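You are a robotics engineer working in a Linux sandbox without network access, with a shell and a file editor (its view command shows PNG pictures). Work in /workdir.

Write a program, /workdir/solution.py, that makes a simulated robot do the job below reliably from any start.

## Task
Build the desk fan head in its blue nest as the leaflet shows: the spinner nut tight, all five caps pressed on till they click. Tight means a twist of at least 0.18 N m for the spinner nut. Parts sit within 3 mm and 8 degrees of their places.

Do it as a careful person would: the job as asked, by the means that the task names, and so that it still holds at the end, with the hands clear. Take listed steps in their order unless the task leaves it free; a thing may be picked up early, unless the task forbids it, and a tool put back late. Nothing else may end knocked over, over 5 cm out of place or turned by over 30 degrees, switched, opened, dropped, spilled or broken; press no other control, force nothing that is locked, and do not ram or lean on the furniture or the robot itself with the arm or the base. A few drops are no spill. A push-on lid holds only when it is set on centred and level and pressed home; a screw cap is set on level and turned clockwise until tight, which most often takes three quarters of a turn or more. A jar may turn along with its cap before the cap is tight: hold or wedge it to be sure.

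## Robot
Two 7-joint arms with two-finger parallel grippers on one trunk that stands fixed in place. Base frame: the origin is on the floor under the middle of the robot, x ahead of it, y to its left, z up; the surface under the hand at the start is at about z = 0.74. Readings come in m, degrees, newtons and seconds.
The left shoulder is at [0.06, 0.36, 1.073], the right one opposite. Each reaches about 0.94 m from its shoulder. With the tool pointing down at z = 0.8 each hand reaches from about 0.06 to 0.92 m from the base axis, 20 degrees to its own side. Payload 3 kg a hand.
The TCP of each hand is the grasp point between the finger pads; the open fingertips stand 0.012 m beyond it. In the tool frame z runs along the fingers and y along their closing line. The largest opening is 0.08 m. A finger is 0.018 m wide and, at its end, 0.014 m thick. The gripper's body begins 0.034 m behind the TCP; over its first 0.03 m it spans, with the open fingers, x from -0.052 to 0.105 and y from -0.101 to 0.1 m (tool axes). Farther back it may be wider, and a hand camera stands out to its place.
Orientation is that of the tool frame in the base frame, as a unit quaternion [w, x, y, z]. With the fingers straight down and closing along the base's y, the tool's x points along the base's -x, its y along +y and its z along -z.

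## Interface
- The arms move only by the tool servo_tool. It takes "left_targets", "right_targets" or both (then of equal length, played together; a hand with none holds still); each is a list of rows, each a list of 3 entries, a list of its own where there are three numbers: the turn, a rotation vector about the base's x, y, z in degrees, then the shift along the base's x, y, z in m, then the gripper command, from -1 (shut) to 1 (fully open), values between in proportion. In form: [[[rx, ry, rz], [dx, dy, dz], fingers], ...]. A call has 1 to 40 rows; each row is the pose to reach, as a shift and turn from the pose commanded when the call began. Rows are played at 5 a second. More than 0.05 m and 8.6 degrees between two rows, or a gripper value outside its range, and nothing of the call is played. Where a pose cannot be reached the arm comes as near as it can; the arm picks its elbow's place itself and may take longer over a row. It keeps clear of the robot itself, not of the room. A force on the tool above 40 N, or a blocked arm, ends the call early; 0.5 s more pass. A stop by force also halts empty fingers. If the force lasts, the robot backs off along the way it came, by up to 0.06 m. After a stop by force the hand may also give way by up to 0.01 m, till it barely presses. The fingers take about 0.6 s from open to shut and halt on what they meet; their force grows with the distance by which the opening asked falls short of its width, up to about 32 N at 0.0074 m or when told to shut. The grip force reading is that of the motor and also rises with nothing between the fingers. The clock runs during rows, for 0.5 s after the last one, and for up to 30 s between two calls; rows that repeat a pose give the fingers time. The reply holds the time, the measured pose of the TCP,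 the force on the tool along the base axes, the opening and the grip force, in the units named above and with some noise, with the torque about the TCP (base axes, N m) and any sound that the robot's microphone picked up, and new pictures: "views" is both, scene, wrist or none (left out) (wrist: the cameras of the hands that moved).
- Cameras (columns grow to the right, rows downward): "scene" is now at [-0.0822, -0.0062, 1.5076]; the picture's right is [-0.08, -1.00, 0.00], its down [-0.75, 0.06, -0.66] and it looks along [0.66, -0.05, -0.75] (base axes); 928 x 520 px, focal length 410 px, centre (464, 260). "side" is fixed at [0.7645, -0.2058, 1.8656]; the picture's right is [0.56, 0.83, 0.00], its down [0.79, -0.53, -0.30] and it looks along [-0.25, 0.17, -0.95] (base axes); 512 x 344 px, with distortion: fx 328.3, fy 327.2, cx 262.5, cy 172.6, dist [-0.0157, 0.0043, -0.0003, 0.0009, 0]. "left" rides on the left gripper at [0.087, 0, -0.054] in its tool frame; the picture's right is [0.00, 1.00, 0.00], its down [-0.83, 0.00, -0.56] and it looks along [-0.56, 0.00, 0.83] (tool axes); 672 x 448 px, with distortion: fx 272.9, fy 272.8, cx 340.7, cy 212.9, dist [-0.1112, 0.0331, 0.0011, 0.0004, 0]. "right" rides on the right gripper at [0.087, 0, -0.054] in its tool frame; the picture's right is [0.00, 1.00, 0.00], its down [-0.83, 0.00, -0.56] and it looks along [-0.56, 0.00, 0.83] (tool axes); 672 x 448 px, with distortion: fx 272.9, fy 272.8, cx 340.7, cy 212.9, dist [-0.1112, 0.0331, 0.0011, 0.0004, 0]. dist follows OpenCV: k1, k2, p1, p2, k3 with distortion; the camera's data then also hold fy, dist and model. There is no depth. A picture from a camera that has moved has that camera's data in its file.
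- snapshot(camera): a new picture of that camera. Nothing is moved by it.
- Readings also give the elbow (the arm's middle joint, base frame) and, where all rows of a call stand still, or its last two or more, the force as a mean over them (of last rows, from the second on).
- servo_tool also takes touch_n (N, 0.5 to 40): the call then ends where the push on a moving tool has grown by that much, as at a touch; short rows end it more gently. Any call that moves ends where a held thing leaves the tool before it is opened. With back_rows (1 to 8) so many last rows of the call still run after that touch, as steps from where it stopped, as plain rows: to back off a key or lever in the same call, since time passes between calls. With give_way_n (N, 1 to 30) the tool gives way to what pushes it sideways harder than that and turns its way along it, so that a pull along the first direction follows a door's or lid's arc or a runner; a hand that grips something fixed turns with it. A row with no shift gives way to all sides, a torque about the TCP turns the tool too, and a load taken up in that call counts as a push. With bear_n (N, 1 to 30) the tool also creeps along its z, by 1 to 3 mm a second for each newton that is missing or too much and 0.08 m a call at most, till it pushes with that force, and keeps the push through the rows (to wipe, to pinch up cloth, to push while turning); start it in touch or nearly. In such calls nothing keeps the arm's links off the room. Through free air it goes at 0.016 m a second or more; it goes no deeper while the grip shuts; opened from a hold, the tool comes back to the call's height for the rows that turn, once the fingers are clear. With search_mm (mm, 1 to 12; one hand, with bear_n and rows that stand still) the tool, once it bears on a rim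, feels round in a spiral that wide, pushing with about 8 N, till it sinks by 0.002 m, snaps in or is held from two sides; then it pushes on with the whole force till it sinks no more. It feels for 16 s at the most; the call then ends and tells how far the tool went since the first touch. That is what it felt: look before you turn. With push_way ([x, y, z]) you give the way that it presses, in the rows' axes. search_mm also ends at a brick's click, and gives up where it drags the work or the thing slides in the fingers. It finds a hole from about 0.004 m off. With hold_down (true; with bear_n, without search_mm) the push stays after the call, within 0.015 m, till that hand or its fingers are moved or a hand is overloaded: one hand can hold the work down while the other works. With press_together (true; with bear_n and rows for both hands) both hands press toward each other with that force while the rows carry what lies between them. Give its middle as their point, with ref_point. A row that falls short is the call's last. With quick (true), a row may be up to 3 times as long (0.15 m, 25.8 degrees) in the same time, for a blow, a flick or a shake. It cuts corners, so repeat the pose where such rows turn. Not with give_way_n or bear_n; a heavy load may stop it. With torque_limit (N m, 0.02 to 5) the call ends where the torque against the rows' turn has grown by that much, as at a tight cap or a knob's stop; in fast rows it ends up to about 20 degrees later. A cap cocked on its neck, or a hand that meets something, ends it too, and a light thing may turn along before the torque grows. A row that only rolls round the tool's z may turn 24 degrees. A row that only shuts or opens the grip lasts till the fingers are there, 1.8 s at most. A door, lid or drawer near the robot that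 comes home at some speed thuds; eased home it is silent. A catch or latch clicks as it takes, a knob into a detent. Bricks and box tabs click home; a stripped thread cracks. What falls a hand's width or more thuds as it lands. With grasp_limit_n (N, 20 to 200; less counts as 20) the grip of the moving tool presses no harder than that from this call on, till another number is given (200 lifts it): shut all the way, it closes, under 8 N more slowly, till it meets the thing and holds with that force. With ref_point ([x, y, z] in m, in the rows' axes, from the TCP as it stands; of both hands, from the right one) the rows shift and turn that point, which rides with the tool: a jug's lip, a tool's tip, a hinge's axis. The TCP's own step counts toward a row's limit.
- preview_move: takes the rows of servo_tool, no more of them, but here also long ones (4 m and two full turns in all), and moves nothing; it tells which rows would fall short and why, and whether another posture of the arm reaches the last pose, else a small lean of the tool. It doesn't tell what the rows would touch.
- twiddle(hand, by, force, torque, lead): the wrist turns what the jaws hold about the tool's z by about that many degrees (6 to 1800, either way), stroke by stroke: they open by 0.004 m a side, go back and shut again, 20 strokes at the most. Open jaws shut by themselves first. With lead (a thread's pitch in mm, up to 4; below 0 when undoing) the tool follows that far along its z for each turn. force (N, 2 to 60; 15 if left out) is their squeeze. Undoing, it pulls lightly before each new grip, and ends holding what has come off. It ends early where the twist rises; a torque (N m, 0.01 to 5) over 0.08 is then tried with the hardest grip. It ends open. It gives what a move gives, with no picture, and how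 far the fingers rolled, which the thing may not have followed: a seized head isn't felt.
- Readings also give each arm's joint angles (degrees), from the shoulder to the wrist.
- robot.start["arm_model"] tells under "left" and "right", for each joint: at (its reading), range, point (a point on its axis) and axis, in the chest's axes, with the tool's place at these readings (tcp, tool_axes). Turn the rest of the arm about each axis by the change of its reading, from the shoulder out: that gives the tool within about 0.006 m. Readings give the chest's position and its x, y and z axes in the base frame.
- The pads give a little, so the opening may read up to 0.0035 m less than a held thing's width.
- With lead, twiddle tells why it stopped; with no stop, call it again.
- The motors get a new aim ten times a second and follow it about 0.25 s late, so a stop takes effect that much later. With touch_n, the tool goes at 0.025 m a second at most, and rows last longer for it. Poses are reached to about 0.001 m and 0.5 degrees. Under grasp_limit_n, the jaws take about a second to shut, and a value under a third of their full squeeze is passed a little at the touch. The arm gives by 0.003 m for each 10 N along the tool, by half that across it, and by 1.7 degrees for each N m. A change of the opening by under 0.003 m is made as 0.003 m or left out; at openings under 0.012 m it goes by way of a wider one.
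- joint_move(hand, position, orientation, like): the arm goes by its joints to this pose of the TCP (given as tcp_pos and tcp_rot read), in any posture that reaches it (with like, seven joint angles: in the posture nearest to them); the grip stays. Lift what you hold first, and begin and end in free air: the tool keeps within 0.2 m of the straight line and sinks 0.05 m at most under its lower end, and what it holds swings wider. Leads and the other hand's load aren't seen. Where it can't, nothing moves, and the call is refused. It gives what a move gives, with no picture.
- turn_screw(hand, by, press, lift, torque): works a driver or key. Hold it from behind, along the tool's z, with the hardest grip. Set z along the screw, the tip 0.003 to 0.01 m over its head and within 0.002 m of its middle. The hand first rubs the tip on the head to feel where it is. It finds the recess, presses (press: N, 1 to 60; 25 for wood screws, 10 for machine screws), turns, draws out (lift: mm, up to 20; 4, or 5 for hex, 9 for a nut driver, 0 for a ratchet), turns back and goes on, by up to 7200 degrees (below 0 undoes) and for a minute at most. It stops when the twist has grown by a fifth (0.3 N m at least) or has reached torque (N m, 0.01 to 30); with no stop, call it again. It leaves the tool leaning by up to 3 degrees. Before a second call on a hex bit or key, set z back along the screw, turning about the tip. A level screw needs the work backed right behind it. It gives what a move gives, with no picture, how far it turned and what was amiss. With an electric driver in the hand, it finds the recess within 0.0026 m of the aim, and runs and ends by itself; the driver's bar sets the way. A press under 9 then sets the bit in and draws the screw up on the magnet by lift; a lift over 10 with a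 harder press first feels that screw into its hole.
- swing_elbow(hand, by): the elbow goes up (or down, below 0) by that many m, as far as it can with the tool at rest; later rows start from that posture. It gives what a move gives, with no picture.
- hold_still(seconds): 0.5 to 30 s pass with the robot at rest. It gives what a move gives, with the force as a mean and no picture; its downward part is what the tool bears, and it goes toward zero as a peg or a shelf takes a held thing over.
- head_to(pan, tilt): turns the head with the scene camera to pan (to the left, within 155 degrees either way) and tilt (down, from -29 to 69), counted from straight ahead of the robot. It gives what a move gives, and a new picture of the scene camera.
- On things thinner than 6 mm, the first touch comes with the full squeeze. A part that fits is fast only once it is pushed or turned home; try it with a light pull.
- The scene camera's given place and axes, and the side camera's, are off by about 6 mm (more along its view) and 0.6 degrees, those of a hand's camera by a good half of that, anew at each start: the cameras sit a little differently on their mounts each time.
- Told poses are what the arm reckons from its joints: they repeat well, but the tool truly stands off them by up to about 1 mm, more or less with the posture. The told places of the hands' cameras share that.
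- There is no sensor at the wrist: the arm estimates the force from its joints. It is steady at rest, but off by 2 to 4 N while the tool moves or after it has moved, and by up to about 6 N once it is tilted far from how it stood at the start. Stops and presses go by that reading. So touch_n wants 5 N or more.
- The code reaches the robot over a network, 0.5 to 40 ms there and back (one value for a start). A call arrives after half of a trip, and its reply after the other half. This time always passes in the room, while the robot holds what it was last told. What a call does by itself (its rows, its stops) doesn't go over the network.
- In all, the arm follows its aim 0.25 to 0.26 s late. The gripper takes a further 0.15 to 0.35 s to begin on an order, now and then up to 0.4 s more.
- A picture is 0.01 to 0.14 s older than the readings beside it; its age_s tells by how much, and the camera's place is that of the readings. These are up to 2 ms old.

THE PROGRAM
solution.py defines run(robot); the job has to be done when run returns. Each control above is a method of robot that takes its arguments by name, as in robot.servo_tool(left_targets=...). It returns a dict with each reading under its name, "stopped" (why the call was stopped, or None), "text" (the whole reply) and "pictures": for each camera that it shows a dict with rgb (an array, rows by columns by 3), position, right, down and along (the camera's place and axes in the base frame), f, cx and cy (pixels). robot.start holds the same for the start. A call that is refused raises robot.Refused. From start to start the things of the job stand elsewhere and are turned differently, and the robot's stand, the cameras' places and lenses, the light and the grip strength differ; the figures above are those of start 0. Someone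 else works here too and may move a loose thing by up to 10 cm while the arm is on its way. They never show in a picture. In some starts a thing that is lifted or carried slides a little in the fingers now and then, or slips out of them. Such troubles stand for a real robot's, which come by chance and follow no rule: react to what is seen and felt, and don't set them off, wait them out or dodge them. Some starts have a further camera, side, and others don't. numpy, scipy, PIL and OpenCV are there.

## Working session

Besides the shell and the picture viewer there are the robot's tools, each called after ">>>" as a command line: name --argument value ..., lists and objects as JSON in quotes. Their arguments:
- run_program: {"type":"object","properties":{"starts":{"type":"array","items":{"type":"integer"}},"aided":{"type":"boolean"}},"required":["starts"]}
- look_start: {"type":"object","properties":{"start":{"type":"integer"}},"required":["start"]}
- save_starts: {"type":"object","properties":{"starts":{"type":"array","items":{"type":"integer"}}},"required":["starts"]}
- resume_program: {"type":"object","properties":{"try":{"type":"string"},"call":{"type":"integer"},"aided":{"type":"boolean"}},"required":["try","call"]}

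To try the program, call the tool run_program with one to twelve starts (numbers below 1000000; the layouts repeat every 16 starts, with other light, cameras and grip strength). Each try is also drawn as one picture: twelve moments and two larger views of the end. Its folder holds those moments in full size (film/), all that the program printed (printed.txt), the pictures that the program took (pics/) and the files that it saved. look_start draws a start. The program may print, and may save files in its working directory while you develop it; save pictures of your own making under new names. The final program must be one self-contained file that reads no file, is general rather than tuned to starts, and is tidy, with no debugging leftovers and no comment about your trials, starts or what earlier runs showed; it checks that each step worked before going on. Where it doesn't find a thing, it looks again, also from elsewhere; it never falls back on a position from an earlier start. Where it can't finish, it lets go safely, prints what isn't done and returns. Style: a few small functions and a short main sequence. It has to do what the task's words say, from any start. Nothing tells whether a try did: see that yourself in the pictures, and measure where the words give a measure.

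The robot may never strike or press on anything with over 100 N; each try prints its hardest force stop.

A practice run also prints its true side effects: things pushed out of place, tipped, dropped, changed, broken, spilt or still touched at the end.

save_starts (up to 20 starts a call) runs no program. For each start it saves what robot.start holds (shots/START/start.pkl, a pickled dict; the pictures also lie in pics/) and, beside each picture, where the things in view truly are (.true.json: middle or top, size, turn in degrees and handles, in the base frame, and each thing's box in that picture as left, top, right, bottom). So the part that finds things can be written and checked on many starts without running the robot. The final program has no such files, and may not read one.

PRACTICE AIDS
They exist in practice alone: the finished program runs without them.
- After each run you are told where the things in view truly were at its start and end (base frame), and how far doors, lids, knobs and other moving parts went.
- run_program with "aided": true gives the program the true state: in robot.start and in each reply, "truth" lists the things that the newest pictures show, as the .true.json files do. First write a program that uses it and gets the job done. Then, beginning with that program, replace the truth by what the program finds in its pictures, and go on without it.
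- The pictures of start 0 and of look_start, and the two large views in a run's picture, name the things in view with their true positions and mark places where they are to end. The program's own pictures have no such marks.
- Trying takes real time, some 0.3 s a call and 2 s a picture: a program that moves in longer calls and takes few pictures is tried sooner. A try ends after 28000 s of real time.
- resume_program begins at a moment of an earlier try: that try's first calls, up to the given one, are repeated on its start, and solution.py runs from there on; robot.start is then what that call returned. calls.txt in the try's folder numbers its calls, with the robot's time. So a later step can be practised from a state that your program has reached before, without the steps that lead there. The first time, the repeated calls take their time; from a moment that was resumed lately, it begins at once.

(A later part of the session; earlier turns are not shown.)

```bash
cd /workdir && cat src/76_plan.py src/78_bench.py tools/sym.py tools/p2.py exp/devlib.py exp/common.py
```

```text
# ---------------------------------------------------------------- planning

# Where a part is to go: the thing that takes it, its seats in that thing's frame, and how far above a seat it is let go.
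Goal = namedtuple("Goal", "base seats drop")
Way = namedtuple("Way", "cost arm thing frame grip joints")


def aloft(tool, height=TRAVEL):
    return shift(z=max(height - tool[2, 3], 0)) @ tool


def hover_height(kind, seat):
    """How far above its seat a part is clear of all that stands round it."""
    top = TABLE + (128 if seat[2, 3] > TABLE + 40 * MM else 58) * MM
    return max(top - seat[2, 3] - CLOUDS[kind][:, 2].min(), 20 * MM)


def rate(arm, tools, grips, points):
    """What it costs to bring the open hand straight down to each pose, and the joints that do it."""
    tools, points = np.reshape(tools, (-1, 4, 4)), skyline(points)
    joints, reached = arm.chain.solve(tools)
    gaps = np.array([room(tool, grip.width, grip.opening, points) if ok else -1 for tool, grip, ok in zip(tools, grips, reached)])
    costs, chosen = np.full(len(tools), np.inf), np.flatnonzero(gaps > 0.8 * MM)
    for some in np.array_split(chosen, len(chosen) // 200 + 1) if len(chosen) else ():
        posture, reached = arm.chain.solve([aloft(tool) for tool in tools[some]], joints[some])
        gap = np.minimum(gaps[some], 0.3 * wrist_room(arm.chain, joints[some], points))
        costs[some] = np.where(reached & (gap > 0.8 * MM), 3 * ramp(gap, 6 * MM, 0) ** 2, np.inf)
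        costs[some] += arm.chain.strain(joints[some]) + 0.3 * arm.chain.strain(posture)
    return costs, joints


def rate_seats(arm, goal, grips, points):
    """The costs and joints for setting a part in each of the goal's seats (columns) with each grip (rows)."""
    seats = [goal.base.frame @ seat @ shift(z=goal.drop) for seat in goal.seats]
    costs, joints = rate(arm, [seat @ grip.held for grip in grips for seat in seats],
                         [grip._replace(opening=grip.width + 5 * MM) for grip in grips for _ in seats], points)
    return costs.reshape(len(grips), -1), joints.reshape(len(grips), -1, 7)


def best_way(bench, thing, grips, goal=None, like=None):
    """The cheapest way to take a thing so that it can go into the goal, or None; like is a way to stay close to."""
    if not grips or goal and not goal.seats:
        return None
    points, ways = bench.cloud(without=thing), []
    frames, rows = zip(*[(thing.frame @ spin, row) for row in range(len(grips)) for spin in spins(thing.kind)])
    tools = [frame @ grips[row].tool for frame, row in zip(frames, rows)]
    for arm in [like.arm] if like else bench.arms:
        costs, joints = rate(arm, tools, [grips[row] for row in rows], points)
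        costs += np.array([grips[row].cost for row in rows]) + bench.whims(len(rows))
        if like:
            costs += np.array([apart(tool, like.frame @ like.grip.tool) for tool in tools]) @ [100, 0.2]
        usable = sorted({row for row, cost in zip(rows, costs) if np.isfinite(cost)})
        if goal and usable:
            setting = np.full(len(grips), np.inf)
            setting[usable] = rate_seats(arm, goal, [grips[row] for row in usable], points)[0].min(1)
            costs += setting[list(rows)]
        best = costs.argmin()
        ways += [Way(costs[best], arm, thing, frames[best], grips[rows[best]], joints[best])] * int(np.isfinite(costs[best]))
    return min(ways, key=lambda way: way.cost, default=None)


def fan_goal(bench, kind):
    """The free seats for this kind of part on the fan."""
    part = PARTS[kind]
    base = bench.built({"blade": "hub", "centre cap": "guard"}.get(kind, "back"))[0]
    places = [shift(z=(part.seat - (PARTS[base.kind].seat if base.kind in PARTS else 0)) * MM) @ turn("z", 30 * (kind == "hub"))]
    if kind in ("blade", "stud cap"):
        places = HUB_POCKETS if kind == "blade" else [shift(*stud * MM) @ places[0] for stud in STUDS]
    free = [place for place in places if all(apart(base.frame @ place, other.frame)[0] > 8 * MM for other in bench.built(kind))]
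    return Goal(base, [place @ spin for place in free for spin in spins(kind)], part.drop * MM)


def rack_goal(bench, blade):
    """The rack's pockets into which a blade can be lowered."""
    rack = bench.built("rack")[0]
    tree = cKDTree(cloud_of(thing for thing in bench.loose if thing is not blade))
    free = [pocket for pocket in RACK_POCKETS if apart(rack.frame @ pocket, blade.frame)[0] > 8 * MM
            and tree.query(carry(rack.frame @ pocket @ np.array([shift(z=z * MM) for z in (0, 10, 20, 30)]), CLOUDS["blade"]))[0].min() > 4 * MM]
    return Goal(rack, free, 0.0)


def handy_pockets(bench, goal):
    """Those of the rack goal's pockets from which an arm can take a blade to the hub."""
    blades = [Thing("blade", goal.base.frame @ pocket) for pocket in goal.seats]
    return goal._replace(seats=[pocket for pocket, blade in zip(goal.seats, blades)
                                if best_way(bench, blade, root_grips(blade), fan_goal(bench, "blade"))])


def choices(bench, kind):
    """Lists of things, each with a function that gives its grips and a goal (None: a free spot), the most direct first."""
    things, goal = [thing for thing in bench.loose if thing.kind == kind], fan_goal(bench, kind)
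    if kind == "blade":
        yield [(blade, root_grips, goal) for blade in things]
        rack = handy_pockets(bench, rack_goal(bench, Thing(kind, pose())))
        yield [(blade, root_grips, rack) for blade in things]
        yield [(blade, lambda lying: upending_grips(lying, bench.cloud(without=lying)), rack) for blade in things]
    else:
        yield [(thing, setting_grips, goal) for thing in things]
    yield [(thing, any_grips, None) for thing in things]
    tree = cKDTree(cloud_of(things))
    yield [(other, any_grips, None) for other in bench.loose if other.kind != kind and tree.query(other.cloud())[0].min() < 25 * MM]


def next_move(bench, kind):
    """The next move toward having a part of this kind on the fan: a way, the function that gave its grip, and a goal."""
    for choice in choices(bench, kind):
        moves = [(best_way(bench, thing, grips(thing), goal), grips, goal) for thing, grips, goal in choice]
        moves = [move for move in moves if move[0]]
        if moves:
            return min(moves, key=lambda move: move[0].cost)
    raise Failed(f"no {kind} can be taken")


def free_spots(bench, kind, count=12):
    """Places on the bench with room for a part, the handiest first."""
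    grid = np.array(list(itertools.product(*(np.arange(low + 50 * MM, high - 50 * MM, 15 * MM) for low, high in bench.area))))
    radius = np.linalg.norm((CLOUDS[kind] - CLOUDS[kind].mean(0))[:, :2], axis=1).max()
    gap = np.minimum(cKDTree(bench.cloud()[:, :2]).query(grid)[0], grid[:, 0] - bench.area[0][0]) - radius
    reaches = np.array([np.linalg.norm(grid - arm.chain.shoulder[:2], axis=1) for arm in bench.arms])
    fan = bench.built("back")[0].frame[:2, 3]
    builder = np.argmin([np.linalg.norm(fan - arm.chain.shoulder[:2]) for arm in bench.arms])
    costs = (4 * ramp(gap, 0.05, 0) + 2 * ramp(np.linalg.norm(grid - fan, axis=1), 0.24, 0.14) + bench.whims(len(grid))
             + 30 * np.maximum((reaches.min(0) if kind == "blade" else reaches[builder] - radius / 2) - 0.74, 0))
    return grid[gap > 8 * MM], costs[gap > 8 * MM]


def resting_pose(bench, arm):
    """A tool pose, with its joints, in which the part in the hand just clears a free spot of the bench."""
    kind, held, cloud = arm.load.kind, arm.load.frame, arm.load.cloud()
    attitudes = [pose(rotation=held[:3, :3].T)]
    if kind == "blade":
        attitudes = [downward(0, lean, roll) for lean in range(-30, 31, 15) for roll in (-18, 0, 18)]
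        attitudes = sorted(attitudes, key=lambda tool: -(tool @ held)[2, :3] @ (turn("y", 20) @ turn("x", -25))[2, :3])[:4]
    spots, worth = free_spots(bench, kind)
    worth = worth + 30 * np.maximum(np.linalg.norm(spots - arm.chain.shoulder[:2], axis=1) - 0.76, 0) + np.linalg.norm(spots - arm.tool[:2, 3], axis=1)
    grip, tools, extra = Grip(None, None, arm.width, arm.width + 10 * MM, 0), [], []
    for spot, (rank, attitude), yaw in itertools.product(np.argsort(worth)[:40:4], enumerate(attitudes), range(0, 360, 30)):
        tool = turn("z", yaw) @ attitude
        turned = carry(tool, cloud)
        tool = shift(*spots[spot] - turned.mean(0)[:2], TABLE - turned[:, 2].min() + (3 if kind == "blade" else 0) * MM) @ tool
        tool[2, 3] += max(0.8 * MM - fingertips(tool, grip.opening), 0)
        tools.append(tool)
        extra.append(worth[spot] + 0.5 * rank)
    if tools:
        costs, joints = rate(arm, tools, [grip] * len(tools), bench.cloud())
        best = (costs + extra).argmin()
        if np.isfinite(costs[best]):
            return tools[best], joints[best]
    raise Failed(f"there is no free spot for the {kind}")


# ---------------------------------------------------------------- the bench

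class Bench:
    """The arms and all that is known about the bench: what stands fast on it or on the fan, and what lies loose."""

    def __init__(self, robot):
        self.arms = [Arm(robot, side) for side in ("left", "right")]
        self.fast, self.loose, self.area = [], [], None
        self.setbacks, self.random = 0, np.random.default_rng(0)

    def built(self, kind):
        return [thing for thing in self.fast if thing.kind == kind]

    def things(self, without=None):
        return [thing for thing in self.fast + self.loose if thing is not without]

    def cloud(self, without=None):
        return cloud_of(self.things(without))

    def whims(self, count):
        """Random costs that make a new try differ from one that failed."""
        return self.random.random(count) * 0.7 * min(self.setbacks, 4)
from map import *
ORDER=['spacer','hub']+['blade']*6+['disc','nut','ring','guard']+['stud cap']*4+['centre cap']
def desc(T):
    z=T[:3,2]; return f"yaw{heading(T@turn('y',180)):.0f} lean{np.degrees(np.arcsin(T[2,0])):.0f}"
def simulate(s,verbose=True,things=None):
    b=Bench(FakeRobot(s)); th,b.area=world(s); th=things or th
    b.fast=[t for t in th if t.kind in('back','rack','leaflet')]; b.loose=[t for t in th if t not in b.fast]; out=[]
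    for kind in ORDER:
        for k in range(8):
            t0=time.time()
            try: way,grips,goal=next_move(b,kind)
            except Failed as e: out.append('FAIL '+str(e)); pickle.dump(([(t.kind,t.frame) for t in b.fast],[(t.kind,t.frame) for t in b.loose],kind),open(f'../tmp/fail{s}.pkl','wb')); return out
            arm,t,g=way.arm,way.thing,way.grip; b.loose.remove(t); tool=way.frame@g.tool
            txt=f"{t.kind.replace('stud cap','cap').replace('centre cap','ccap')} {arm.side[0]}{way.cost:.1f}"+(f"/{np.degrees(np.arcsin(tool[2,0])):.0f}" if abs(tool[2,0])>.1 else '')
            if goal:
                c,j=rate_seats(arm,goal,[g],b.cloud()); new=Thing(t.kind,goal.base.frame@goal.seats[c[0].argmin()])
                if goal.base.kind=='rack': b.loose.append(new); out.append('['+txt+('U' if g.held is not g.tool else 'R')+']')
                else: b.fast.append(new); out.append(txt); break
            else:
                arm.load=Thing(t.kind,inverse(g.tool)); arm.width=g.width; arm.tool=tool
                try: T,j=resting_pose(b,arm)
                except Failed as e: out.append('FAIL '+str(e)); return out
                F=T@arm.load.frame
                if t.kind=='blade':
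                    m=carry(F,BLADE_MIDDLE); F=turn('z',heading(F))@LYING; F[:3,3]=np.r_[m[:2]-carry(F,BLADE_MIDDLE)[:2],TABLE+.01]
                b.loose.append(Thing(t.kind,F)); out.append('{'+txt+f"->{((F[:2,3]-b.fast[0].frame[:2,3])*1e3).round().astype(int).tolist()}"+'}')
        else: out.append('LOOP '+kind); return out
    return out
if __name__=='__main__':
    for s in map(int,sys.argv[1:]):
        t0=time.time(); print(s,', '.join(simulate(s)).replace('blade','b'),f'{time.time()-t0:.0f}s',flush=True)
from p1 import *
import lib, json, sys
NAMES={'spacer ring':'spacer','impeller hub':'hub','fan blade':'blade','clamp disc':'disc','rim ring':'ring','wire front guard':'guard','spinner nut':'nut','stud cap':'stud cap','centre cap':'centre cap'}
def truth(s):
    allt={}
    for f in glob.glob(f'../shots/{s}/pics/*.true.json'):
        for t in json.load(open(f))['things']:
            if t['name'] in NAMES: allt[(NAMES[t['name']],tuple(t['centre']))]=t
    return allt
def balanced(s):
    S=store(f'{"017" if s<8 else "018"}_start{s}/')
    for side in ('left','right'):
        vs=[e[2] for e in S if e[1]==side]
        g=np.median(lib.top_view(vs,((.5,.9),(-.5,.4)),0,10)[1].reshape(-1,3),0) if 0 else None
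        pl,pic,cov=lib.top_view(vs,((.5,.9),(-.5,.4)),0,10); g=np.median(pic[cov>1e-3],0)
        for v in vs: v.rgb*=np.float32(g[1]/g)
    return [e[2] for e in S]
LOG=[]; lib.log=lambda *a: LOG.append(' '.join(map(str,a)))
def survey(s):
    vs=balanced(s); back=find('back',vs,((.4,1.),(-.5,.4)),[]); things=[back]; area=bench_area(vs,back); miss=[]
    wide=np.array(area)+[-.01,.01]
    for kind in ['leaflet','rack','ring','guard','disc','hub','nut','spacer','centre cap']+['stud cap']*4+['blade']*6:
        t=find(kind,vs,((back.frame[0,3]+.12,1.3),area[1]) if kind=='leaflet' else wide,things)
        if t: things.append(t)
        else: miss.append(kind)
    return vs,things,area,miss
if __name__=='__main__':
  for s in map(int,sys.argv[1:]):
    t0=time.time(); LOG.clear(); vs,things,area,miss=survey(s); B=things[0].frame; bad=[]
    for (kind,c),t in truth(s).items():
        d=min([np.linalg.norm(carry(x.frame,(0.0238,0,0.0066) if kind=='blade' else (0,0,0))[:2]-c[:2]) for x in things if x.kind==kind]+[1])
        if d>0.003: bad.append((kind,c,round(d*1e3)))
    rel=lambda k:[(tuple(((x.frame[:2,3]-B[:2,3])*1e3).round().astype(int).tolist()),round(heading(x.frame))) for x in things if x.kind==k]
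    print(s,round(time.time()-t0),(B[:3,3]*1e3).round().tolist(),round(heading(B),1),((np.array(area)-B[:2,3:])*1e3).round().ravel().tolist(),rel('rack'),rel('leaflet'),'MISS',miss,'BAD',bad)
    pickle.dump(([(t.kind,t.frame) for t in things],area),open(f'../tmp/world{s}.pkl','wb')); open(f'../tmp/find{s}.txt','w').write('\n'.join(LOG))

# ---- development only
import pickle, time, traceback, os
np.set_printoptions(suppress=True, linewidth=200)
_LOG = open('log.txt', 'w')
_STORE = []
def log(*a):
    print(*a, file=_LOG, flush=True)
def keep(tag, *things):
    _STORE.append((tag, *[pack(t) for t in things]))
def pack(t):
    if isinstance(t, View):
        d = {k: v for k, v in t.__dict__.items() if k in ('camera', 'tool', 'width', 'focal', 'centre', 'lens', 'side')}; d['rgb'] = t.rgb.astype(np.uint8); d['_view'] = 1; return d
    if isinstance(t, (list, tuple)): return [pack(x) for x in t]
    return t
def show(T):
    return f"{(T[:3,3]*1000).round(2)} ypr {Rotation.from_matrix(T[:3,:3]).as_euler('ZYX',degrees=True).round(2)}"
class Recorder:
    def __init__(self, robot):
        self._r = robot; self.start = robot.start; self.Refused = robot.Refused; self.n = 0; self.truth = robot.start.get('truth')
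    def __getattr__(self, name):
        def call(**kw):
            self.n += 1
            try:
                r = getattr(self._r, name)(**kw)
            except self.Refused as e:
                log(f'  #{self.n} {name} REFUSED {e}'); raise
            if 'truth' in r: self.truth = r['truth']
            side = kw.get('hand') or ('left' if 'left_targets' in kw else 'right')
            if side + '_tcp_pos' in r:
                o = {k: v for k, v in kw.items() if not k.endswith('targets') and k not in ('position', 'orientation', 'like', 'hand')}
                known = ('left_', 'right_', 'left joints', 'right joints', 'chest', 'head pan', 'time_s', 'pictures', 'stops so far')
                extra = ' | '.join(l for l in r['text'].split('\n') if not l.startswith(known))
                log(f"  #{self.n} {name[:3]} {side[0]} t{r['time_s']:.0f} p{np.round(np.array(r[side+'_tcp_pos'])*1000,1).tolist()} F{r[side+'_force']} w{r[side+'_gripper_width']*1000:.1f} {o or ''} {extra}")
            return r
        return call
def run(robot):
    t0 = time.process_time()
    try:
        experiment(Recorder(robot))
    except Exception:
        log(traceback.format_exc()); print(traceback.format_exc()[-600:])
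    log('cpu', time.process_time() - t0)
    pickle.dump(_STORE, open('store.pkl', 'wb'))
def finger_screen(v): return v.screens[0]
def goto(arm, T, zs=0.97, rest=1):
    up = arm.tool.copy(); up[2,3] = max(zs, up[2,3]); hi = T.copy(); hi[2,3] = max(zs, T[2,3])
    q, ok = arm.chain.solve([hi, T])
    if not ok.all(): log('unreachable', ok); raise Failed('unreachable')
    if up[2,3] - arm.tool[2,3] > 0.005: arm.line(up)
    arm.swing(hi, q[0])
    arm.line(T, rest=rest)
def calibrate(arm):
    views = []
    for w in (0.02, 0.05, 0.08):
        arm.open(w, 6); views.append(arm.look())
    arm.mount, a = mount_from_fingers(views)
    log('mount', arm.side, show(arm.mount), a)
def sight(views, shape, extra=()):
    return [(v, shape, [finger_screen(v), *extra]) for v in views]
def around(arm, H, offsets=((-70, 35), (-70, -35), (0, 0)), first=True):
    views = []
    for k, (x, y) in enumerate(offsets):
        T = H @ shift(x * MM, y * MM)
        if k == 0 and first: goto(arm, T, rest=2)
        else: arm.line(T, rest=2)
        views.append(arm.look())
    return views
def locate0(arm, kind, guess, H, free=(3, 3, 1, 0, 0, 0), **kw):
    views = around(arm, H, **kw)
    P, a = fit(sight(views, SHAPES[kind]), guess, free)
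    log('locate', kind, show(P), round(a, 2)); keep('locate', kind, views, P)
    return P
def inhand(arm, kind, rel, free=(1, .3, .5, .5, 2, .5)):
    v = arm.look()
    P, a = fit(sight([v], SHAPES[kind]), v.tool @ rel, free, (4, 3, 2, 2))
    new = inverse(v.tool) @ P
    log('inhand', kind, show(inverse(rel) @ new), round(a, 2), 'w', arm.width); keep('inhand', kind, [v], P)
    return new
def steps(arm, T, step, n, **kw):
    for k in range(n):
        T = shift(z=-step) @ T
        if not arm.line(T, rest=2, **kw): break
        if arm.force[2] > 12: break
def mm(v): return (np.array(v) * 1e3).round(1).tolist()
def note(arm): return ' | '.join(l for l in arm.reply['text'].split('\n') if not l.startswith(('left', 'right', 'chest', 'head pan', 'time_s', 'pictures', 'stops so')))
def take(R, kind, xy, yaw=0, free=0, height=0.0135, tyaw=0):
    P = shift(*xy, TABLE) @ turn('z', yaw)
    G = P @ shift(z=height) @ downward(tyaw)
    R.open(0.08)
    P = locate0(R, kind, P, shift(z=0.04) @ G, (3, 3, 1, 0, 0, free))
    G = P @ shift(z=height) @ downward(tyaw)
    R.line(shift(z=0.004) @ G, 0.1); R.line(G, 0.01, rest=1)
    R.open(0, 6); rel = inverse(R.tool) @ P; R.line(shift(z=0.05) @ G, rest=2)
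    rel = shift(y=-rel[1, 3]) @ rel
    return inhand(R, kind, rel, (.7, .3, .3, .5, 1, .5))
def setup(robot, both=False):
    L, R = Arm(robot, 'left'), Arm(robot, 'right')
    goto(L, shift(0.4, 0.45, 1.05) @ downward()); goto(R, shift(0.5, -0.15, 1.05) @ downward())
    if both: calibrate(L)
    calibrate(R)
    H = shift(0.605, -0.07, 0.88) @ downward()
    B = locate0(R, 'back', shift(0.6054, -0.0702, 0.74), H, (2, 2, 1, .1, .1, 1))
    return L, R, H, B
def spacer_on(R, B, H):
    rel = take(R, 'spacer', (0.4348, -0.072))
    goto(R, B @ shift(z=0.116) @ inverse(rel)); R.line(B @ shift(z=0.068) @ inverse(rel), 0.025, touch_n=8)
    log('spacer', mm((inverse(B) @ R.tool @ rel)[:3, 3])); R.open(0.04, 5); R.line(H)
def hub_on(R, B, H):
    rel = take(R, 'hub', (0.46, -0.312), 10.5, 5, tyaw=-30)
    at = lambda z: B @ shift(z=z * MM) @ turn('z', 30) @ inverse(rel)
    goto(R, at(116)); R.line(at(82), 0.025, touch_n=8); R.line(at(66), 0.01, touch_n=6)
    log('hub', mm((inverse(B) @ R.tool @ rel)[:3, 3]), note(R)[:40]); R.open(0.07, 5); R.line(H); R.open(0.08)
    return locate0(R, 'hub', B @ shift(z=0.0673) @ turn('z', 30), H, (1, 1, 1, .5, .5, 3), first=False)
GRIP = shift(0.009, 0, 0.0145) @ downward()
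def blade_from_rack(R, y):
    P = shift(0.4476, y, 0.7623) @ turn('y', 1.5) @ turn('x', -2.3)
    R.open(0.08); rack = (Shape([block((436, 456), (20, 340), (740, 762))]), np.eye(4))
    views = around(R, shift(z=0.04) @ P @ GRIP)
    P, a = fit(sight(views, SHAPES['blade'], [rack]), P, (2, 2, 1, 3, 3, 3)); log('rack blade', show(P), round(a, 2))
    G = P @ GRIP
    R.open(0.024); R.line(shift(z=0.004) @ G, 0.1); R.line(G, 0.01, rest=1)
    R.open(0, 6); rel = inverse(R.tool) @ P; R.line(P @ shift(z=0.015) @ GRIP, 0.02); log('pull', R.force.tolist()); R.line(shift(z=0.05) @ G, rest=2)
    return inhand(R, 'blade', shift(y=-rel[1, 3]) @ rel, (1, .3, 1, 1, 3, 1))
def where(R, F, rel):
    P = inverse(F) @ R.tool @ rel; return mm(P[:3, 3]), np.round(R.force).astype(int).tolist(), note(R)[:16]
def resumed(robot, start=0):
    now = robot.start
    robot.start = pickle.load(open(f'/workdir/shots/{start}/start.pkl', 'rb'))
    L, R = Arm(robot, 'left'), Arm(robot, 'right')
    for a in (L, R): a.read(now); a.fingers = 1.0 if a.width > 0.07 else -1.0
    E = lambda p, e: pose(np.array(p) * MM, Rotation.from_euler('ZYX', e, degrees=True).as_matrix())
    L.mount = E([85.76, 0.8, -51.57], [90.14, 0, -34.29]); R.mount = E([85.54, 3.31, -54.0], [89.91, -0.11, -34.3])
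    return L, R, shift(0.605, -0.07, 0.9) @ downward(), shift(0.60567, -0.07005, 0.7398) @ turn('z', -0.1)
BL = SHAPES['blade']; BPTS = BL.scatter(2.2 * MM); BMID = BPTS.mean(0)
def find_blade(views, place):
    rots = np.concatenate([[turn('z', y) @ turn('y', 17) @ turn('x', -44) for y in range(0, 360, 15)], poses(np.zeros((700, 3)), Rotation.random(700, 0).as_rotvec(degrees=True))])
    pat = [Patch(v, place, ORANGE, [finger_screen(v)]) for v in views]
    for k in range(2):
        px = []
        for v in views:
            ys, xs = np.nonzero(ORANGE(v.rgb) > 0.5); w = v.on_level(np.c_[xs, ys], TABLE + 0.009); px.append(w[np.linalg.norm(w - place, axis=1) < 0.06])
        place = np.concatenate(px).mean(0)
    seeds = rots @ shift(*-BMID); seeds[:, :3, 3] += place; seeds[:, 2, 3] += TABLE - carry(seeds, BPTS)[..., 2].min(1)
    F, val = evolve(lambda f: sum(p.score(BPTS, f) for p in pat), seeds, BMID, np.array([3, 3, 3, 10, 10, 10]))
    return fit(sight(views, BL), F, (3, 3, 3, 6, 6, 6))
def held_blade(arm, guess):
    v = arm.look(); mid = np.array([0, 0, .007]); g = v.tool @ guess
    up = v.tool @ shift(y=-(guess @ shift(*mid))[1, 3]) @ guess
    flat = v.tool @ downward(); flat[:3, 3] = (up @ shift(*mid))[:3, 3]; flat[:3, 3] -= flat[:3, 1] * (flat[:3, 1] @ (flat[:3, 3] - v.tool[:3, 3]))
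    seeds = np.array([g] + [flat @ shift(x * MM, 0, z * MM) @ turn('y', p) @ turn('x', r) @ shift(*-mid) for x in range(-6, 7, 3) for z in range(-6, 10, 3) for p in range(-50, 61, 8) for r in (-80, -60, -40, -20, 0)])
    pa = Patch(v, v.tool[:3, 3], ORANGE, [finger_screen(v)], 1.9 * MM)
    F, val = evolve(lambda f: pa.score(BPTS, f), seeds, mid, np.array([1, .5, 1, 3, 3, 1]), 8)
    F, a = fit(sight([v], BL), F, (3, 1, 3, 3, 6, 2)); keep('held', [v], F)
    return inverse(v.tool) @ F, a
```

```bash
cd /workdir && cat tools/offline_tail.py tools/n1.py tools/map.py tools/p1.py tools/lg.sh exp/e9.py exp/e11.py exp/e10.py exp/e8.py; ls runs | tail -30; ls runs/025_start0
```

```text
import pickle, glob, time
np.set_printoptions(suppress=True, linewidth=200)
def log(*a): print(*a)
def keep(*a): pass
def show(T):
    return f"{(T[:3,3]*1000).round(2)} ypr {Rotation.from_matrix(T[:3,:3]).as_euler('ZYX',degrees=True).round(2)}"
def finger_screen(v): return finger_shape(v.width), v.tool
def unpack(t):
    if isinstance(t, dict) and '_view' in t:
        v = View.__new__(View); v.__dict__.update(t); v.rgb = t['rgb'].astype(np.float32); v.centre = np.where(np.abs(v.centre - [340.7, 212.9]) < 0.01, v.centre - 0.5, v.centre); v.screens = [finger_screen(v)]; return v
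    if isinstance(t, (list, tuple)): return [unpack(x) for x in t]
    return t
def store(run, tags=None):
    f = glob.glob(f'/workdir/runs/{run}store.pkl' if run.endswith('/') else f'/workdir/runs/{run}*/store.pkl')[0]
    return [unpack(s) for s in pickle.load(open(f, 'rb')) if tags is None or s[0] in tags]
def save(name, im): cv2.imwrite('/workdir/tmp/' + name, np.ascontiguousarray(np.clip(im, 0, 255).astype(np.uint8)[..., ::-1]))
def mont(ims, name, cols=2):
    ims = list(ims)
    while len(ims) % cols: ims.append(np.zeros_like(ims[0]))
    save(name, np.vstack([np.hstack(ims[k:k + cols]) for k in range(0, len(ims), cols)]))
def zoom(view, centre, half, k, marks=(), grid=0, gamma=1):
    hx, hy = (half, half) if np.isscalar(half) else half
    x0, y0 = int(centre[0] - hx), int(centre[1] - hy)
    M = np.array([[k, 0, -k * x0 + (k - 1) / 2], [0, k, -k * y0 + (k - 1) / 2]], float)
    im = np.clip(cv2.warpAffine(view.rgb, M, (int(2 * hx * k), int(2 * hy * k)), flags=cv2.INTER_CUBIC), 0, 255)
    im = (255 * (im / 255) ** gamma).astype(np.uint8)
    for uv, col in marks:
        for p in np.reshape(uv, (-1, 2)) @ M[:, :2].T + M[:, 2]:
            if np.all(np.abs(p) < 1e4): cv2.circle(im, (int(p[0] * 16), int(p[1] * 16)), 12, col, -1, cv2.LINE_AA, 4)
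    if grid:
        for x in range(-(-x0 // grid) * grid, int(x0 + 2 * hx), grid):
            X = int((x - x0 + .5) * k); cv2.line(im, (X, 0), (X, 8), (255, 0, 255)); cv2.putText(im, str(x), (X - 10, 20), 0, .35, (255, 0, 255))
        for y in range(-(-y0 // grid) * grid, int(y0 + 2 * hy), grid):
            Y = int((y - y0 + .5) * k); cv2.line(im, (0, Y), (8, Y), (255, 0, 255)); cv2.putText(im, str(y), (10, Y + 4), 0, .35, (255, 0, 255))
    return im
class FakeRobot:
    def __init__(self, s): self.start = pickle.load(open(f'/workdir/shots/{s}/start.pkl', 'rb'))
def overlay(view, items, half=70, k=4, centre=None, screens=(), gamma=1, grid=0):
    marks = []
    for shape, T in items:
        ch, px, ac, ol, w = edge_marks(view, shape, T, screens)
        marks += [(px[ol], (0, 255, 0)), (px[~ol], (0, 200, 255))]
    if centre is None: centre = np.concatenate([m[0] for m in marks]).mean(0)
    return zoom(view, centre, half, k, marks, grid, gamma)
from lib import *
from scipy.optimize import minimize
S=[e[1] for e in store('025_start0/',['side'])]; B=shift(.60586,-.06993,.73988)@turn('z',-.11)
def blue(p): return ramp(p[...,2]/(p[...,0]+1),1.45,1.75)
def nest(p):
    a,b,h,c,d,H,e=p
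    return Shape([block((-a,a),(-b,b),(0,h)),block((-c,c),(-d,d),(h,H))],drawn_loop([(-e,-e,H),(e,-e,H),(e,e,H),(-e,e,H)]),colour=None)
def motor(p): return Shape([block((-p[0],p[0]),(-p[0],p[0]),(p[1],p[2]))])
def ev(sh,items):
    t=0
    for v,F,scr in items:
        ch,px,ac,ol,w=edge_marks(v,sh,F,scr); off,cl=find_edges(v,px,ac,3); t+=(w*cl*np.exp(-off**2/2)).sum()/w.sum()
    return t
import itertools
p=np.array([48,60,6,42,42,28,28.]); items=[(S[k],B,()) for k in (0,1,3)]
for it in range(3):
    for i in range(7):
        c=[(ev(nest(np.r_[p[:i],p[i]+d,p[i+1:]]),items),d) for d in np.arange(-8,8.1,1)/(1+it*1.5) if p[i]+d>1]; p[i]+=max(c)[1]
    print(p,max(c)[0])
L=shift(z=.0698)@B; m=np.array([27,6,52.]); it2=[(S[3],L,()),(S[2],L,()),(S[0],B,())]
for it in range(3):
    for i in range(3):
        c=[(ev(motor(np.r_[m[:i],m[i]+d,m[i+1:]]),it2),d) for d in np.arange(-6,6.1,1)/(1+it*1.5)]; m[i]+=max(c)[1]
    print(m,max(c)[0])
mont([overlay(S[k],[(nest(p),B),(motor(m),L if k>1 else B)],(90,70),4) for k in (0,1,2,3)],'a.png',2)
from lib import *
import sys
COL={'back':(60,60,200),'rack':(200,200,170),'leaflet':(230,230,230),'ring':(230,220,0),'guard':(30,30,30),'disc':(255,120,0),'hub':(70,70,70),'nut':(0,0,0),'spacer':(255,255,255),'centre cap':(255,240,0),'stud cap':(255,0,0),'blade':(255,150,40)}
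def world(s):
    th,area=pickle.load(open(f'/workdir/tmp/world{s}.pkl','rb')); return [Thing(*t) for t in th],area
def draw(things,area,k=420):
    im=np.full((int(.72*k),int(1.3*k),3),100,np.uint8); c=things[0].frame[:2,3]
    P=lambda p:np.c_[(c[1]+.65-p[...,1].ravel())*k,(c[0]+.4-p[...,0].ravel())*k].astype(int)
    a=P(np.array(area).T); cv2.rectangle(im,tuple(a[0].tolist()),tuple(a[1].tolist()),(150,150,150),-1)
    for t in things:
        for p in P(t.cloud()): cv2.circle(im,tuple(p.tolist()),1,COL[t.kind],-1)
        if t.kind=='blade':
            e=Rotation.from_matrix(t.frame[:3,:3]).as_euler('ZYX',degrees=True)
            col=(0,160,0) if tilt(t.frame)<10 else (0,0,255) if abs(e[1]-16.6)<6 and abs(e[2]+44.3)<6 else (255,0,255)
            cv2.circle(im,tuple(P(t.frame[:3,3])[0].tolist()),2,col,-1)
    for sg in (1,-1):
        for r in (.8,):
            cv2.circle(im,tuple(P(np.array([.06,.36*sg]))[0].tolist()),int(r*k),(0,255,255) if sg>0 else (0,255,0),1)
    return im
if __name__=='__main__':
    ims=[]
    for s in range(16):
        im=draw(*world(s)); cv2.putText(im,str(s),(5,20),0,.6,(255,255,255)); ims.append(im)
    mont(ims,'a.png',3)
from lib import *
def views(s): return [e[2] for e in store(f'{"017" if s<8 else "018"}_start{s}/')]
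def top_view(vs,height,corner,size,cell):
    X,Y=np.meshgrid(corner[0]+np.arange(size[0])*cell,corner[1]+np.arange(size[1])*cell,indexing='ij')
    P=np.stack([X,Y,np.full_like(X,TABLE+height)],-1); tot=0; W=1e-9
    for v in vs:
        px=v.project(P); free=1-cv2.dilate(silhouette(v,*finger_screen(v)).astype(np.uint8),np.ones((9,9))).astype(np.float32)
        way=v.camera[:3,3]-P; d=np.linalg.norm(way,axis=-1)
        w=(way[...,2]/d)**16*v.inside(px,2)*sample(free,px)
        rgb=sample(v.rgb,px); core=(w>0)&(abs(X-.68)<.25)&(abs(Y+.08)<.55)
        g=np.median(rgb[core],0); print(g.round(),end='')
        tot=tot+rgb/g*128*w[...,None]; W=W+w
    print()
    return tot/W[...,None]
if __name__=='__main__':
    ims=[top_view(views(s),0.004,(0.28,-0.85),(300,520),0.003)[::-1,::-1] for s in range(16)]
    mont(ims,'a.png',4)
#!/bin/bash
# compact log of a run: lg.sh RUN [all]
f=$(ls -d /workdir/runs/$1*/ | head -1)log.txt
if [ -n "$2" ]; then sed -E 's/  #/#/; s///; s/ +$//; s/, /,/g' $f; else grep -v '^  #' $f; fi
def flat_blade(arm):
    v = arm.look(); base = v.tool @ downward(); z = TABLE + 0.0102 - base[2, 3]
    seeds = np.array([base @ shift(x * MM, 0, z + dz * MM) @ turn('y', p) for x in range(-14, 10, 2) for dz in (0, 2) for p in (0, 4, 8, 12, 16)])
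    pa = Patch(v, v.tool[:3, 3], ORANGE, v.screens, 1.9 * MM)
    best = seeds[np.argsort(-pa.score(BPTS, seeds))[:4]]
    F, a = max((locate([v], BL, s, (3, .3, 1, .7, 4, .7), reaches=(5, 3, 2, 2)) for s in best), key=lambda e: e[1]); keep('held', [v], F)
    return F, a
def experiment(robot):
    A, R = Arm(robot, 'left'), Arm(robot, 'right')
    goto(A, shift(0.4, 0.45, 1.05) @ downward()); calibrate(A)
    place = np.array([0.537, 0.507, 0.748]); home = shift(0.6, 0.48, TABLE) @ turn('z', -90)
    for trial in range(14):
        A.open(0.036)
        views = around(A, shift(*place[:2], 0.81) @ downward(-90), ((-70, 35), (-20, 0)), first=apart(A.tool, shift(*place))[0] > 0.2)
        P, a = find_blade(views, place)
        at = lambda h: shift(*P[:2, 3], TABLE) @ turn('z', heading(P)) @ shift(4 * MM, 0.002, h * MM) @ downward()
        G = at(15.5); tr = []
        A.line(shift(z=0.03) @ G); A.line(G, 0.025, rest=1, touch_n=8)
        for w in (23, 20, 17, 14, 0) if trial % 2 else (22, 18, 14, 0):
            A.open(w * MM, 4); tr.append(f"{A.width * 1e3:.1f}" + 'S' * bool(A.reply['stopped']))
        out = []
        for k, h in enumerate((23.5, 23.5, 23.5) if trial % 4 < 2 else (20, 23.5, 23.5)):
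            if A.width < 0.005: break
            F, b = flat_blade(A); Q = downward() @ inverse(A.tool) @ F
            out.append(f"w{A.width*1e3:.1f} x{Q[0,3]*1e3:.1f} z{Q[2,3]*1e3:.1f} p{-np.degrees(np.arcsin(Q[2,0])):.0f} a{b:.2f}")
            if abs(Q[0, 3] + 0.009) < 0.0015 and Q[2, 3] < -0.012: break
            T = A.aim @ shift(x=-(Q[0, 3] + 0.009)); T[2, 3] = TABLE + h * MM
            A.open(0.0152, 4); A.line(T, 0.02, rest=1); out.append(f"({A.width*1e3:.1f})"); A.open(0, 5); out.append('S' * bool(A.reply['stopped']))
        log(trial, round(a, 2), ' '.join(tr), '|', ' '.join(out), A.width)
        T = home @ shift(z=0.06) @ downward(); z = A.tool[2, 3] - TABLE; held = A.width > 0.005
        if not held: A.open(0.036)
        A.line(shift(z=0.04) @ A.aim); place = carry(P, BMID)
        if held: A.line(T); A.line(home @ shift(z=z + 0.002) @ downward(), 0.05); place = carry(home, (0.015, 0, 0.008)); A.open(0.04, 5); A.line(T)
def experiment(robot):
    L, R, H, B = setup(robot, True)
    # side views of the nest
    for yaw, lean, off in ((0, 50, (-0.17, 0, 0.14)), (90, 45, (0, -0.17, 0.13))):
        T = B @ shift(*off) @ downward(yaw, 0) @ turn('y', -lean + 34 - 25)
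        T = B @ shift(*off) @ downward(yaw, 12)
        goto(R, T, rest=1); keep('side', R.look())
    G = B @ shift(z=0.1) @ downward()
    R.open(0.02); goto(R, shift(z=0.03) @ G); R.line(G, 0.02, rest=2, touch_n=8); R.open(0, 6)
    R.read(robot.hold_still(seconds=1), R.aim); log('rest', R.force)
    for z in (2, 5, 10, 20, 40, 70):
        ok = R.line(shift(z=z * MM) @ G, 0.01, rest=3, touch_n=10); log(z, mm(R.tool[:3, 3]), R.force, R.torque, R.width, note(R)[:60])
        if not ok: break
    keep('side', R.look())
    T = B @ shift(-0.1, 0.22, 0.12) @ downward(-65, 25); goto(L, T, rest=1); keep('side', L.look())
    R.line(shift(z=-0.002) @ G, 0.01, rest=2, touch_n=8); log('down', mm(R.tool[:3, 3]), R.force); R.open(0.03, 5); R.line(shift(z=0.05) @ G)
    keep('side', L.look())
def experiment(robot):
    L, R = Arm(robot, 'left'), Arm(robot, 'right')
    goto(L, shift(0.4, 0.45, 1.05) @ downward()); calibrate(L)
    cam = pose((0.5, 0.16, 1.08), np.array([[0, 0, 1], [1, 0, 0], [0, -1, 0]], float).T @ np.eye(3))
    for down in ((-1, 0, 0), (1, 0, 0), (0, 0, -1), (0, 0, 1)):
        along = np.array([0, -1, 0.]); down = np.array(down, float)
        T = pose((0.5, 0.2, 1.1), np.array([np.cross(down, along), down, along]).T) @ inverse(L.mount)
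        q, ok = L.chain.solve([T]); log(down, ok, q.round(), show(T))
        if ok[0] and T[2, 3] > 1.0: break
    L.swing(T, q[0])
    for yaw in (0, 90, 180, -90):
        T = shift(0.5, -0.13, 1.0) @ downward(yaw); q, ok = R.chain.solve([T])
        if ok[0]: R.swing(T, q[0]); keep('hand', L.look(), R.tool, R.joints)
def axes_pose(place,y,z):
    y=unit(np.array(y,float)); z=unit(np.array(z,float)); return pose(place,np.stack([np.cross(y,z),y,z],1))
def jm(arm, T):
    q, ok = arm.chain.solve([T]); log('ik', ok, q.round()); arm.swing(T, q[0])
def experiment(robot):
    R, L = Arm(robot, 'left'), Arm(robot, 'right')
    goto(R, shift(0.4, 0.45, 1.05) @ downward()); goto(L, shift(0.4, -0.45, 1.05) @ downward()); calibrate(L); calibrate(R)
    S = SHAPES['blade']
    P = shift(0.537, 0.507, 0.7505) @ turn('z', -112) @ shift(-0.0237, -0.0051) @ turn('y', 17) @ turn('x', -44)
    root = lambda P: shift(*P[:2, 3], TABLE) @ turn('z', heading(P)) @ shift(0.002, 0.002, 0.014) @ downward()
    views = around(R, shift(z=0.04) @ root(P))
    P, a = fit(sight(views, S), P, (2, 2, 1, 3, 3, 3)); log('lying', show(P), round(a, 2)); keep('lying', views, P)
    G = root(P); R.open(0.036); R.line(shift(z=0.006) @ G, 0.1); R.line(G, 0.01, rest=1, touch_n=6)
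    R.open(0, 6); rel = inverse(R.tool) @ P; keep('closed', [R.look()], P); R.line(shift(z=0.06) @ G, rest=2)
    rel = inhand(R, 'blade', rel, (1, 1, 1, 3, 3, 3))
    F = shift(0.44, 0.05, 0.95) @ turn('z', -90) @ turn('y', -45) @ turn('x', -60)
    R.line(shift(z=0.2) @ G); jm(R, F @ inverse(rel))
    rel = inhand(R, 'blade', rel, (1, 1, 1, 3, 3, 3)); F = R.tool @ rel
    TIP = axes_pose((0.052, 0, 0.0093), turn('x', 37.5)[:3, 2], (-1, 0, 0))
    jm(L, F @ TIP @ shift(z=-0.08)); views = []
    for d in ((0, 0, -0.08), (-0.04, 0, -0.05), (0, 0, -0.03)):
        L.line(F @ TIP @ shift(*d), rest=2); views.append(L.look())
    F2, a = fit(sight(views, S), F, (2, 2, 2, 2, 2, 2)); log('seen by left', show(inverse(F) @ F2), round(a, 2)); keep('left', views, F2)
    L.open(0.02); L.line(F2 @ TIP, 0.03, rest=1, touch_n=6); log(note(L), L.force)
    L.open(0, 6); log('both', L.width, L.force, R.force); relL = inverse(L.tool) @ F2; keep('both', [L.look(), R.look()], F2)
    R.open(0.04, 5); relL = inhand(L, 'blade', relL, (1, 1, 1, 3, 3, 3))
    R.line(R.aim @ shift(z=-0.04), rest=1)
    F = L.tool @ relL; views = []
    for d in ((-0.04, 0, -0.05), (0, 0, -0.03)):
        R.line(F @ GRIP @ shift(*d), rest=2); views.append(R.look())
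    F3, a = fit(sight(views, S), F, (2, 2, 2, 2, 2, 2)); log('seen by right', show(inverse(F) @ F3), round(a, 2)); keep('right', views, F3)
    R.open(0.024); R.line(F3 @ GRIP, 0.03, rest=1, touch_n=6); R.open(0, 6); log('both', R.width, L.force, R.force)
    rel = inverse(R.tool) @ F3
    L.open(0.02, 5); L.line(L.aim @ shift(z=-0.06)); log('width', R.width)
    rel = inhand(R, 'blade', rel, (1, 1, 1, 3, 3, 3)); log('vs canonical', show(rel @ GRIP))
010_start0
011_start0
012_start0
013_start0
014_start0
015_start0
016_start0
017_start0
017_start1
017_start2
017_start3
017_start4
017_start5
017_start6
017_start7
018_start10
018_start11
018_start12
018_start13
018_start14
018_start15
018_start8
018_start9
019_start0
020_start9
021_start9
022_start9
023_start9
024_start0
025_start0
calls.txt
film
film.png
log.txt
pics
printed.txt
solution.py
store.pkl
```

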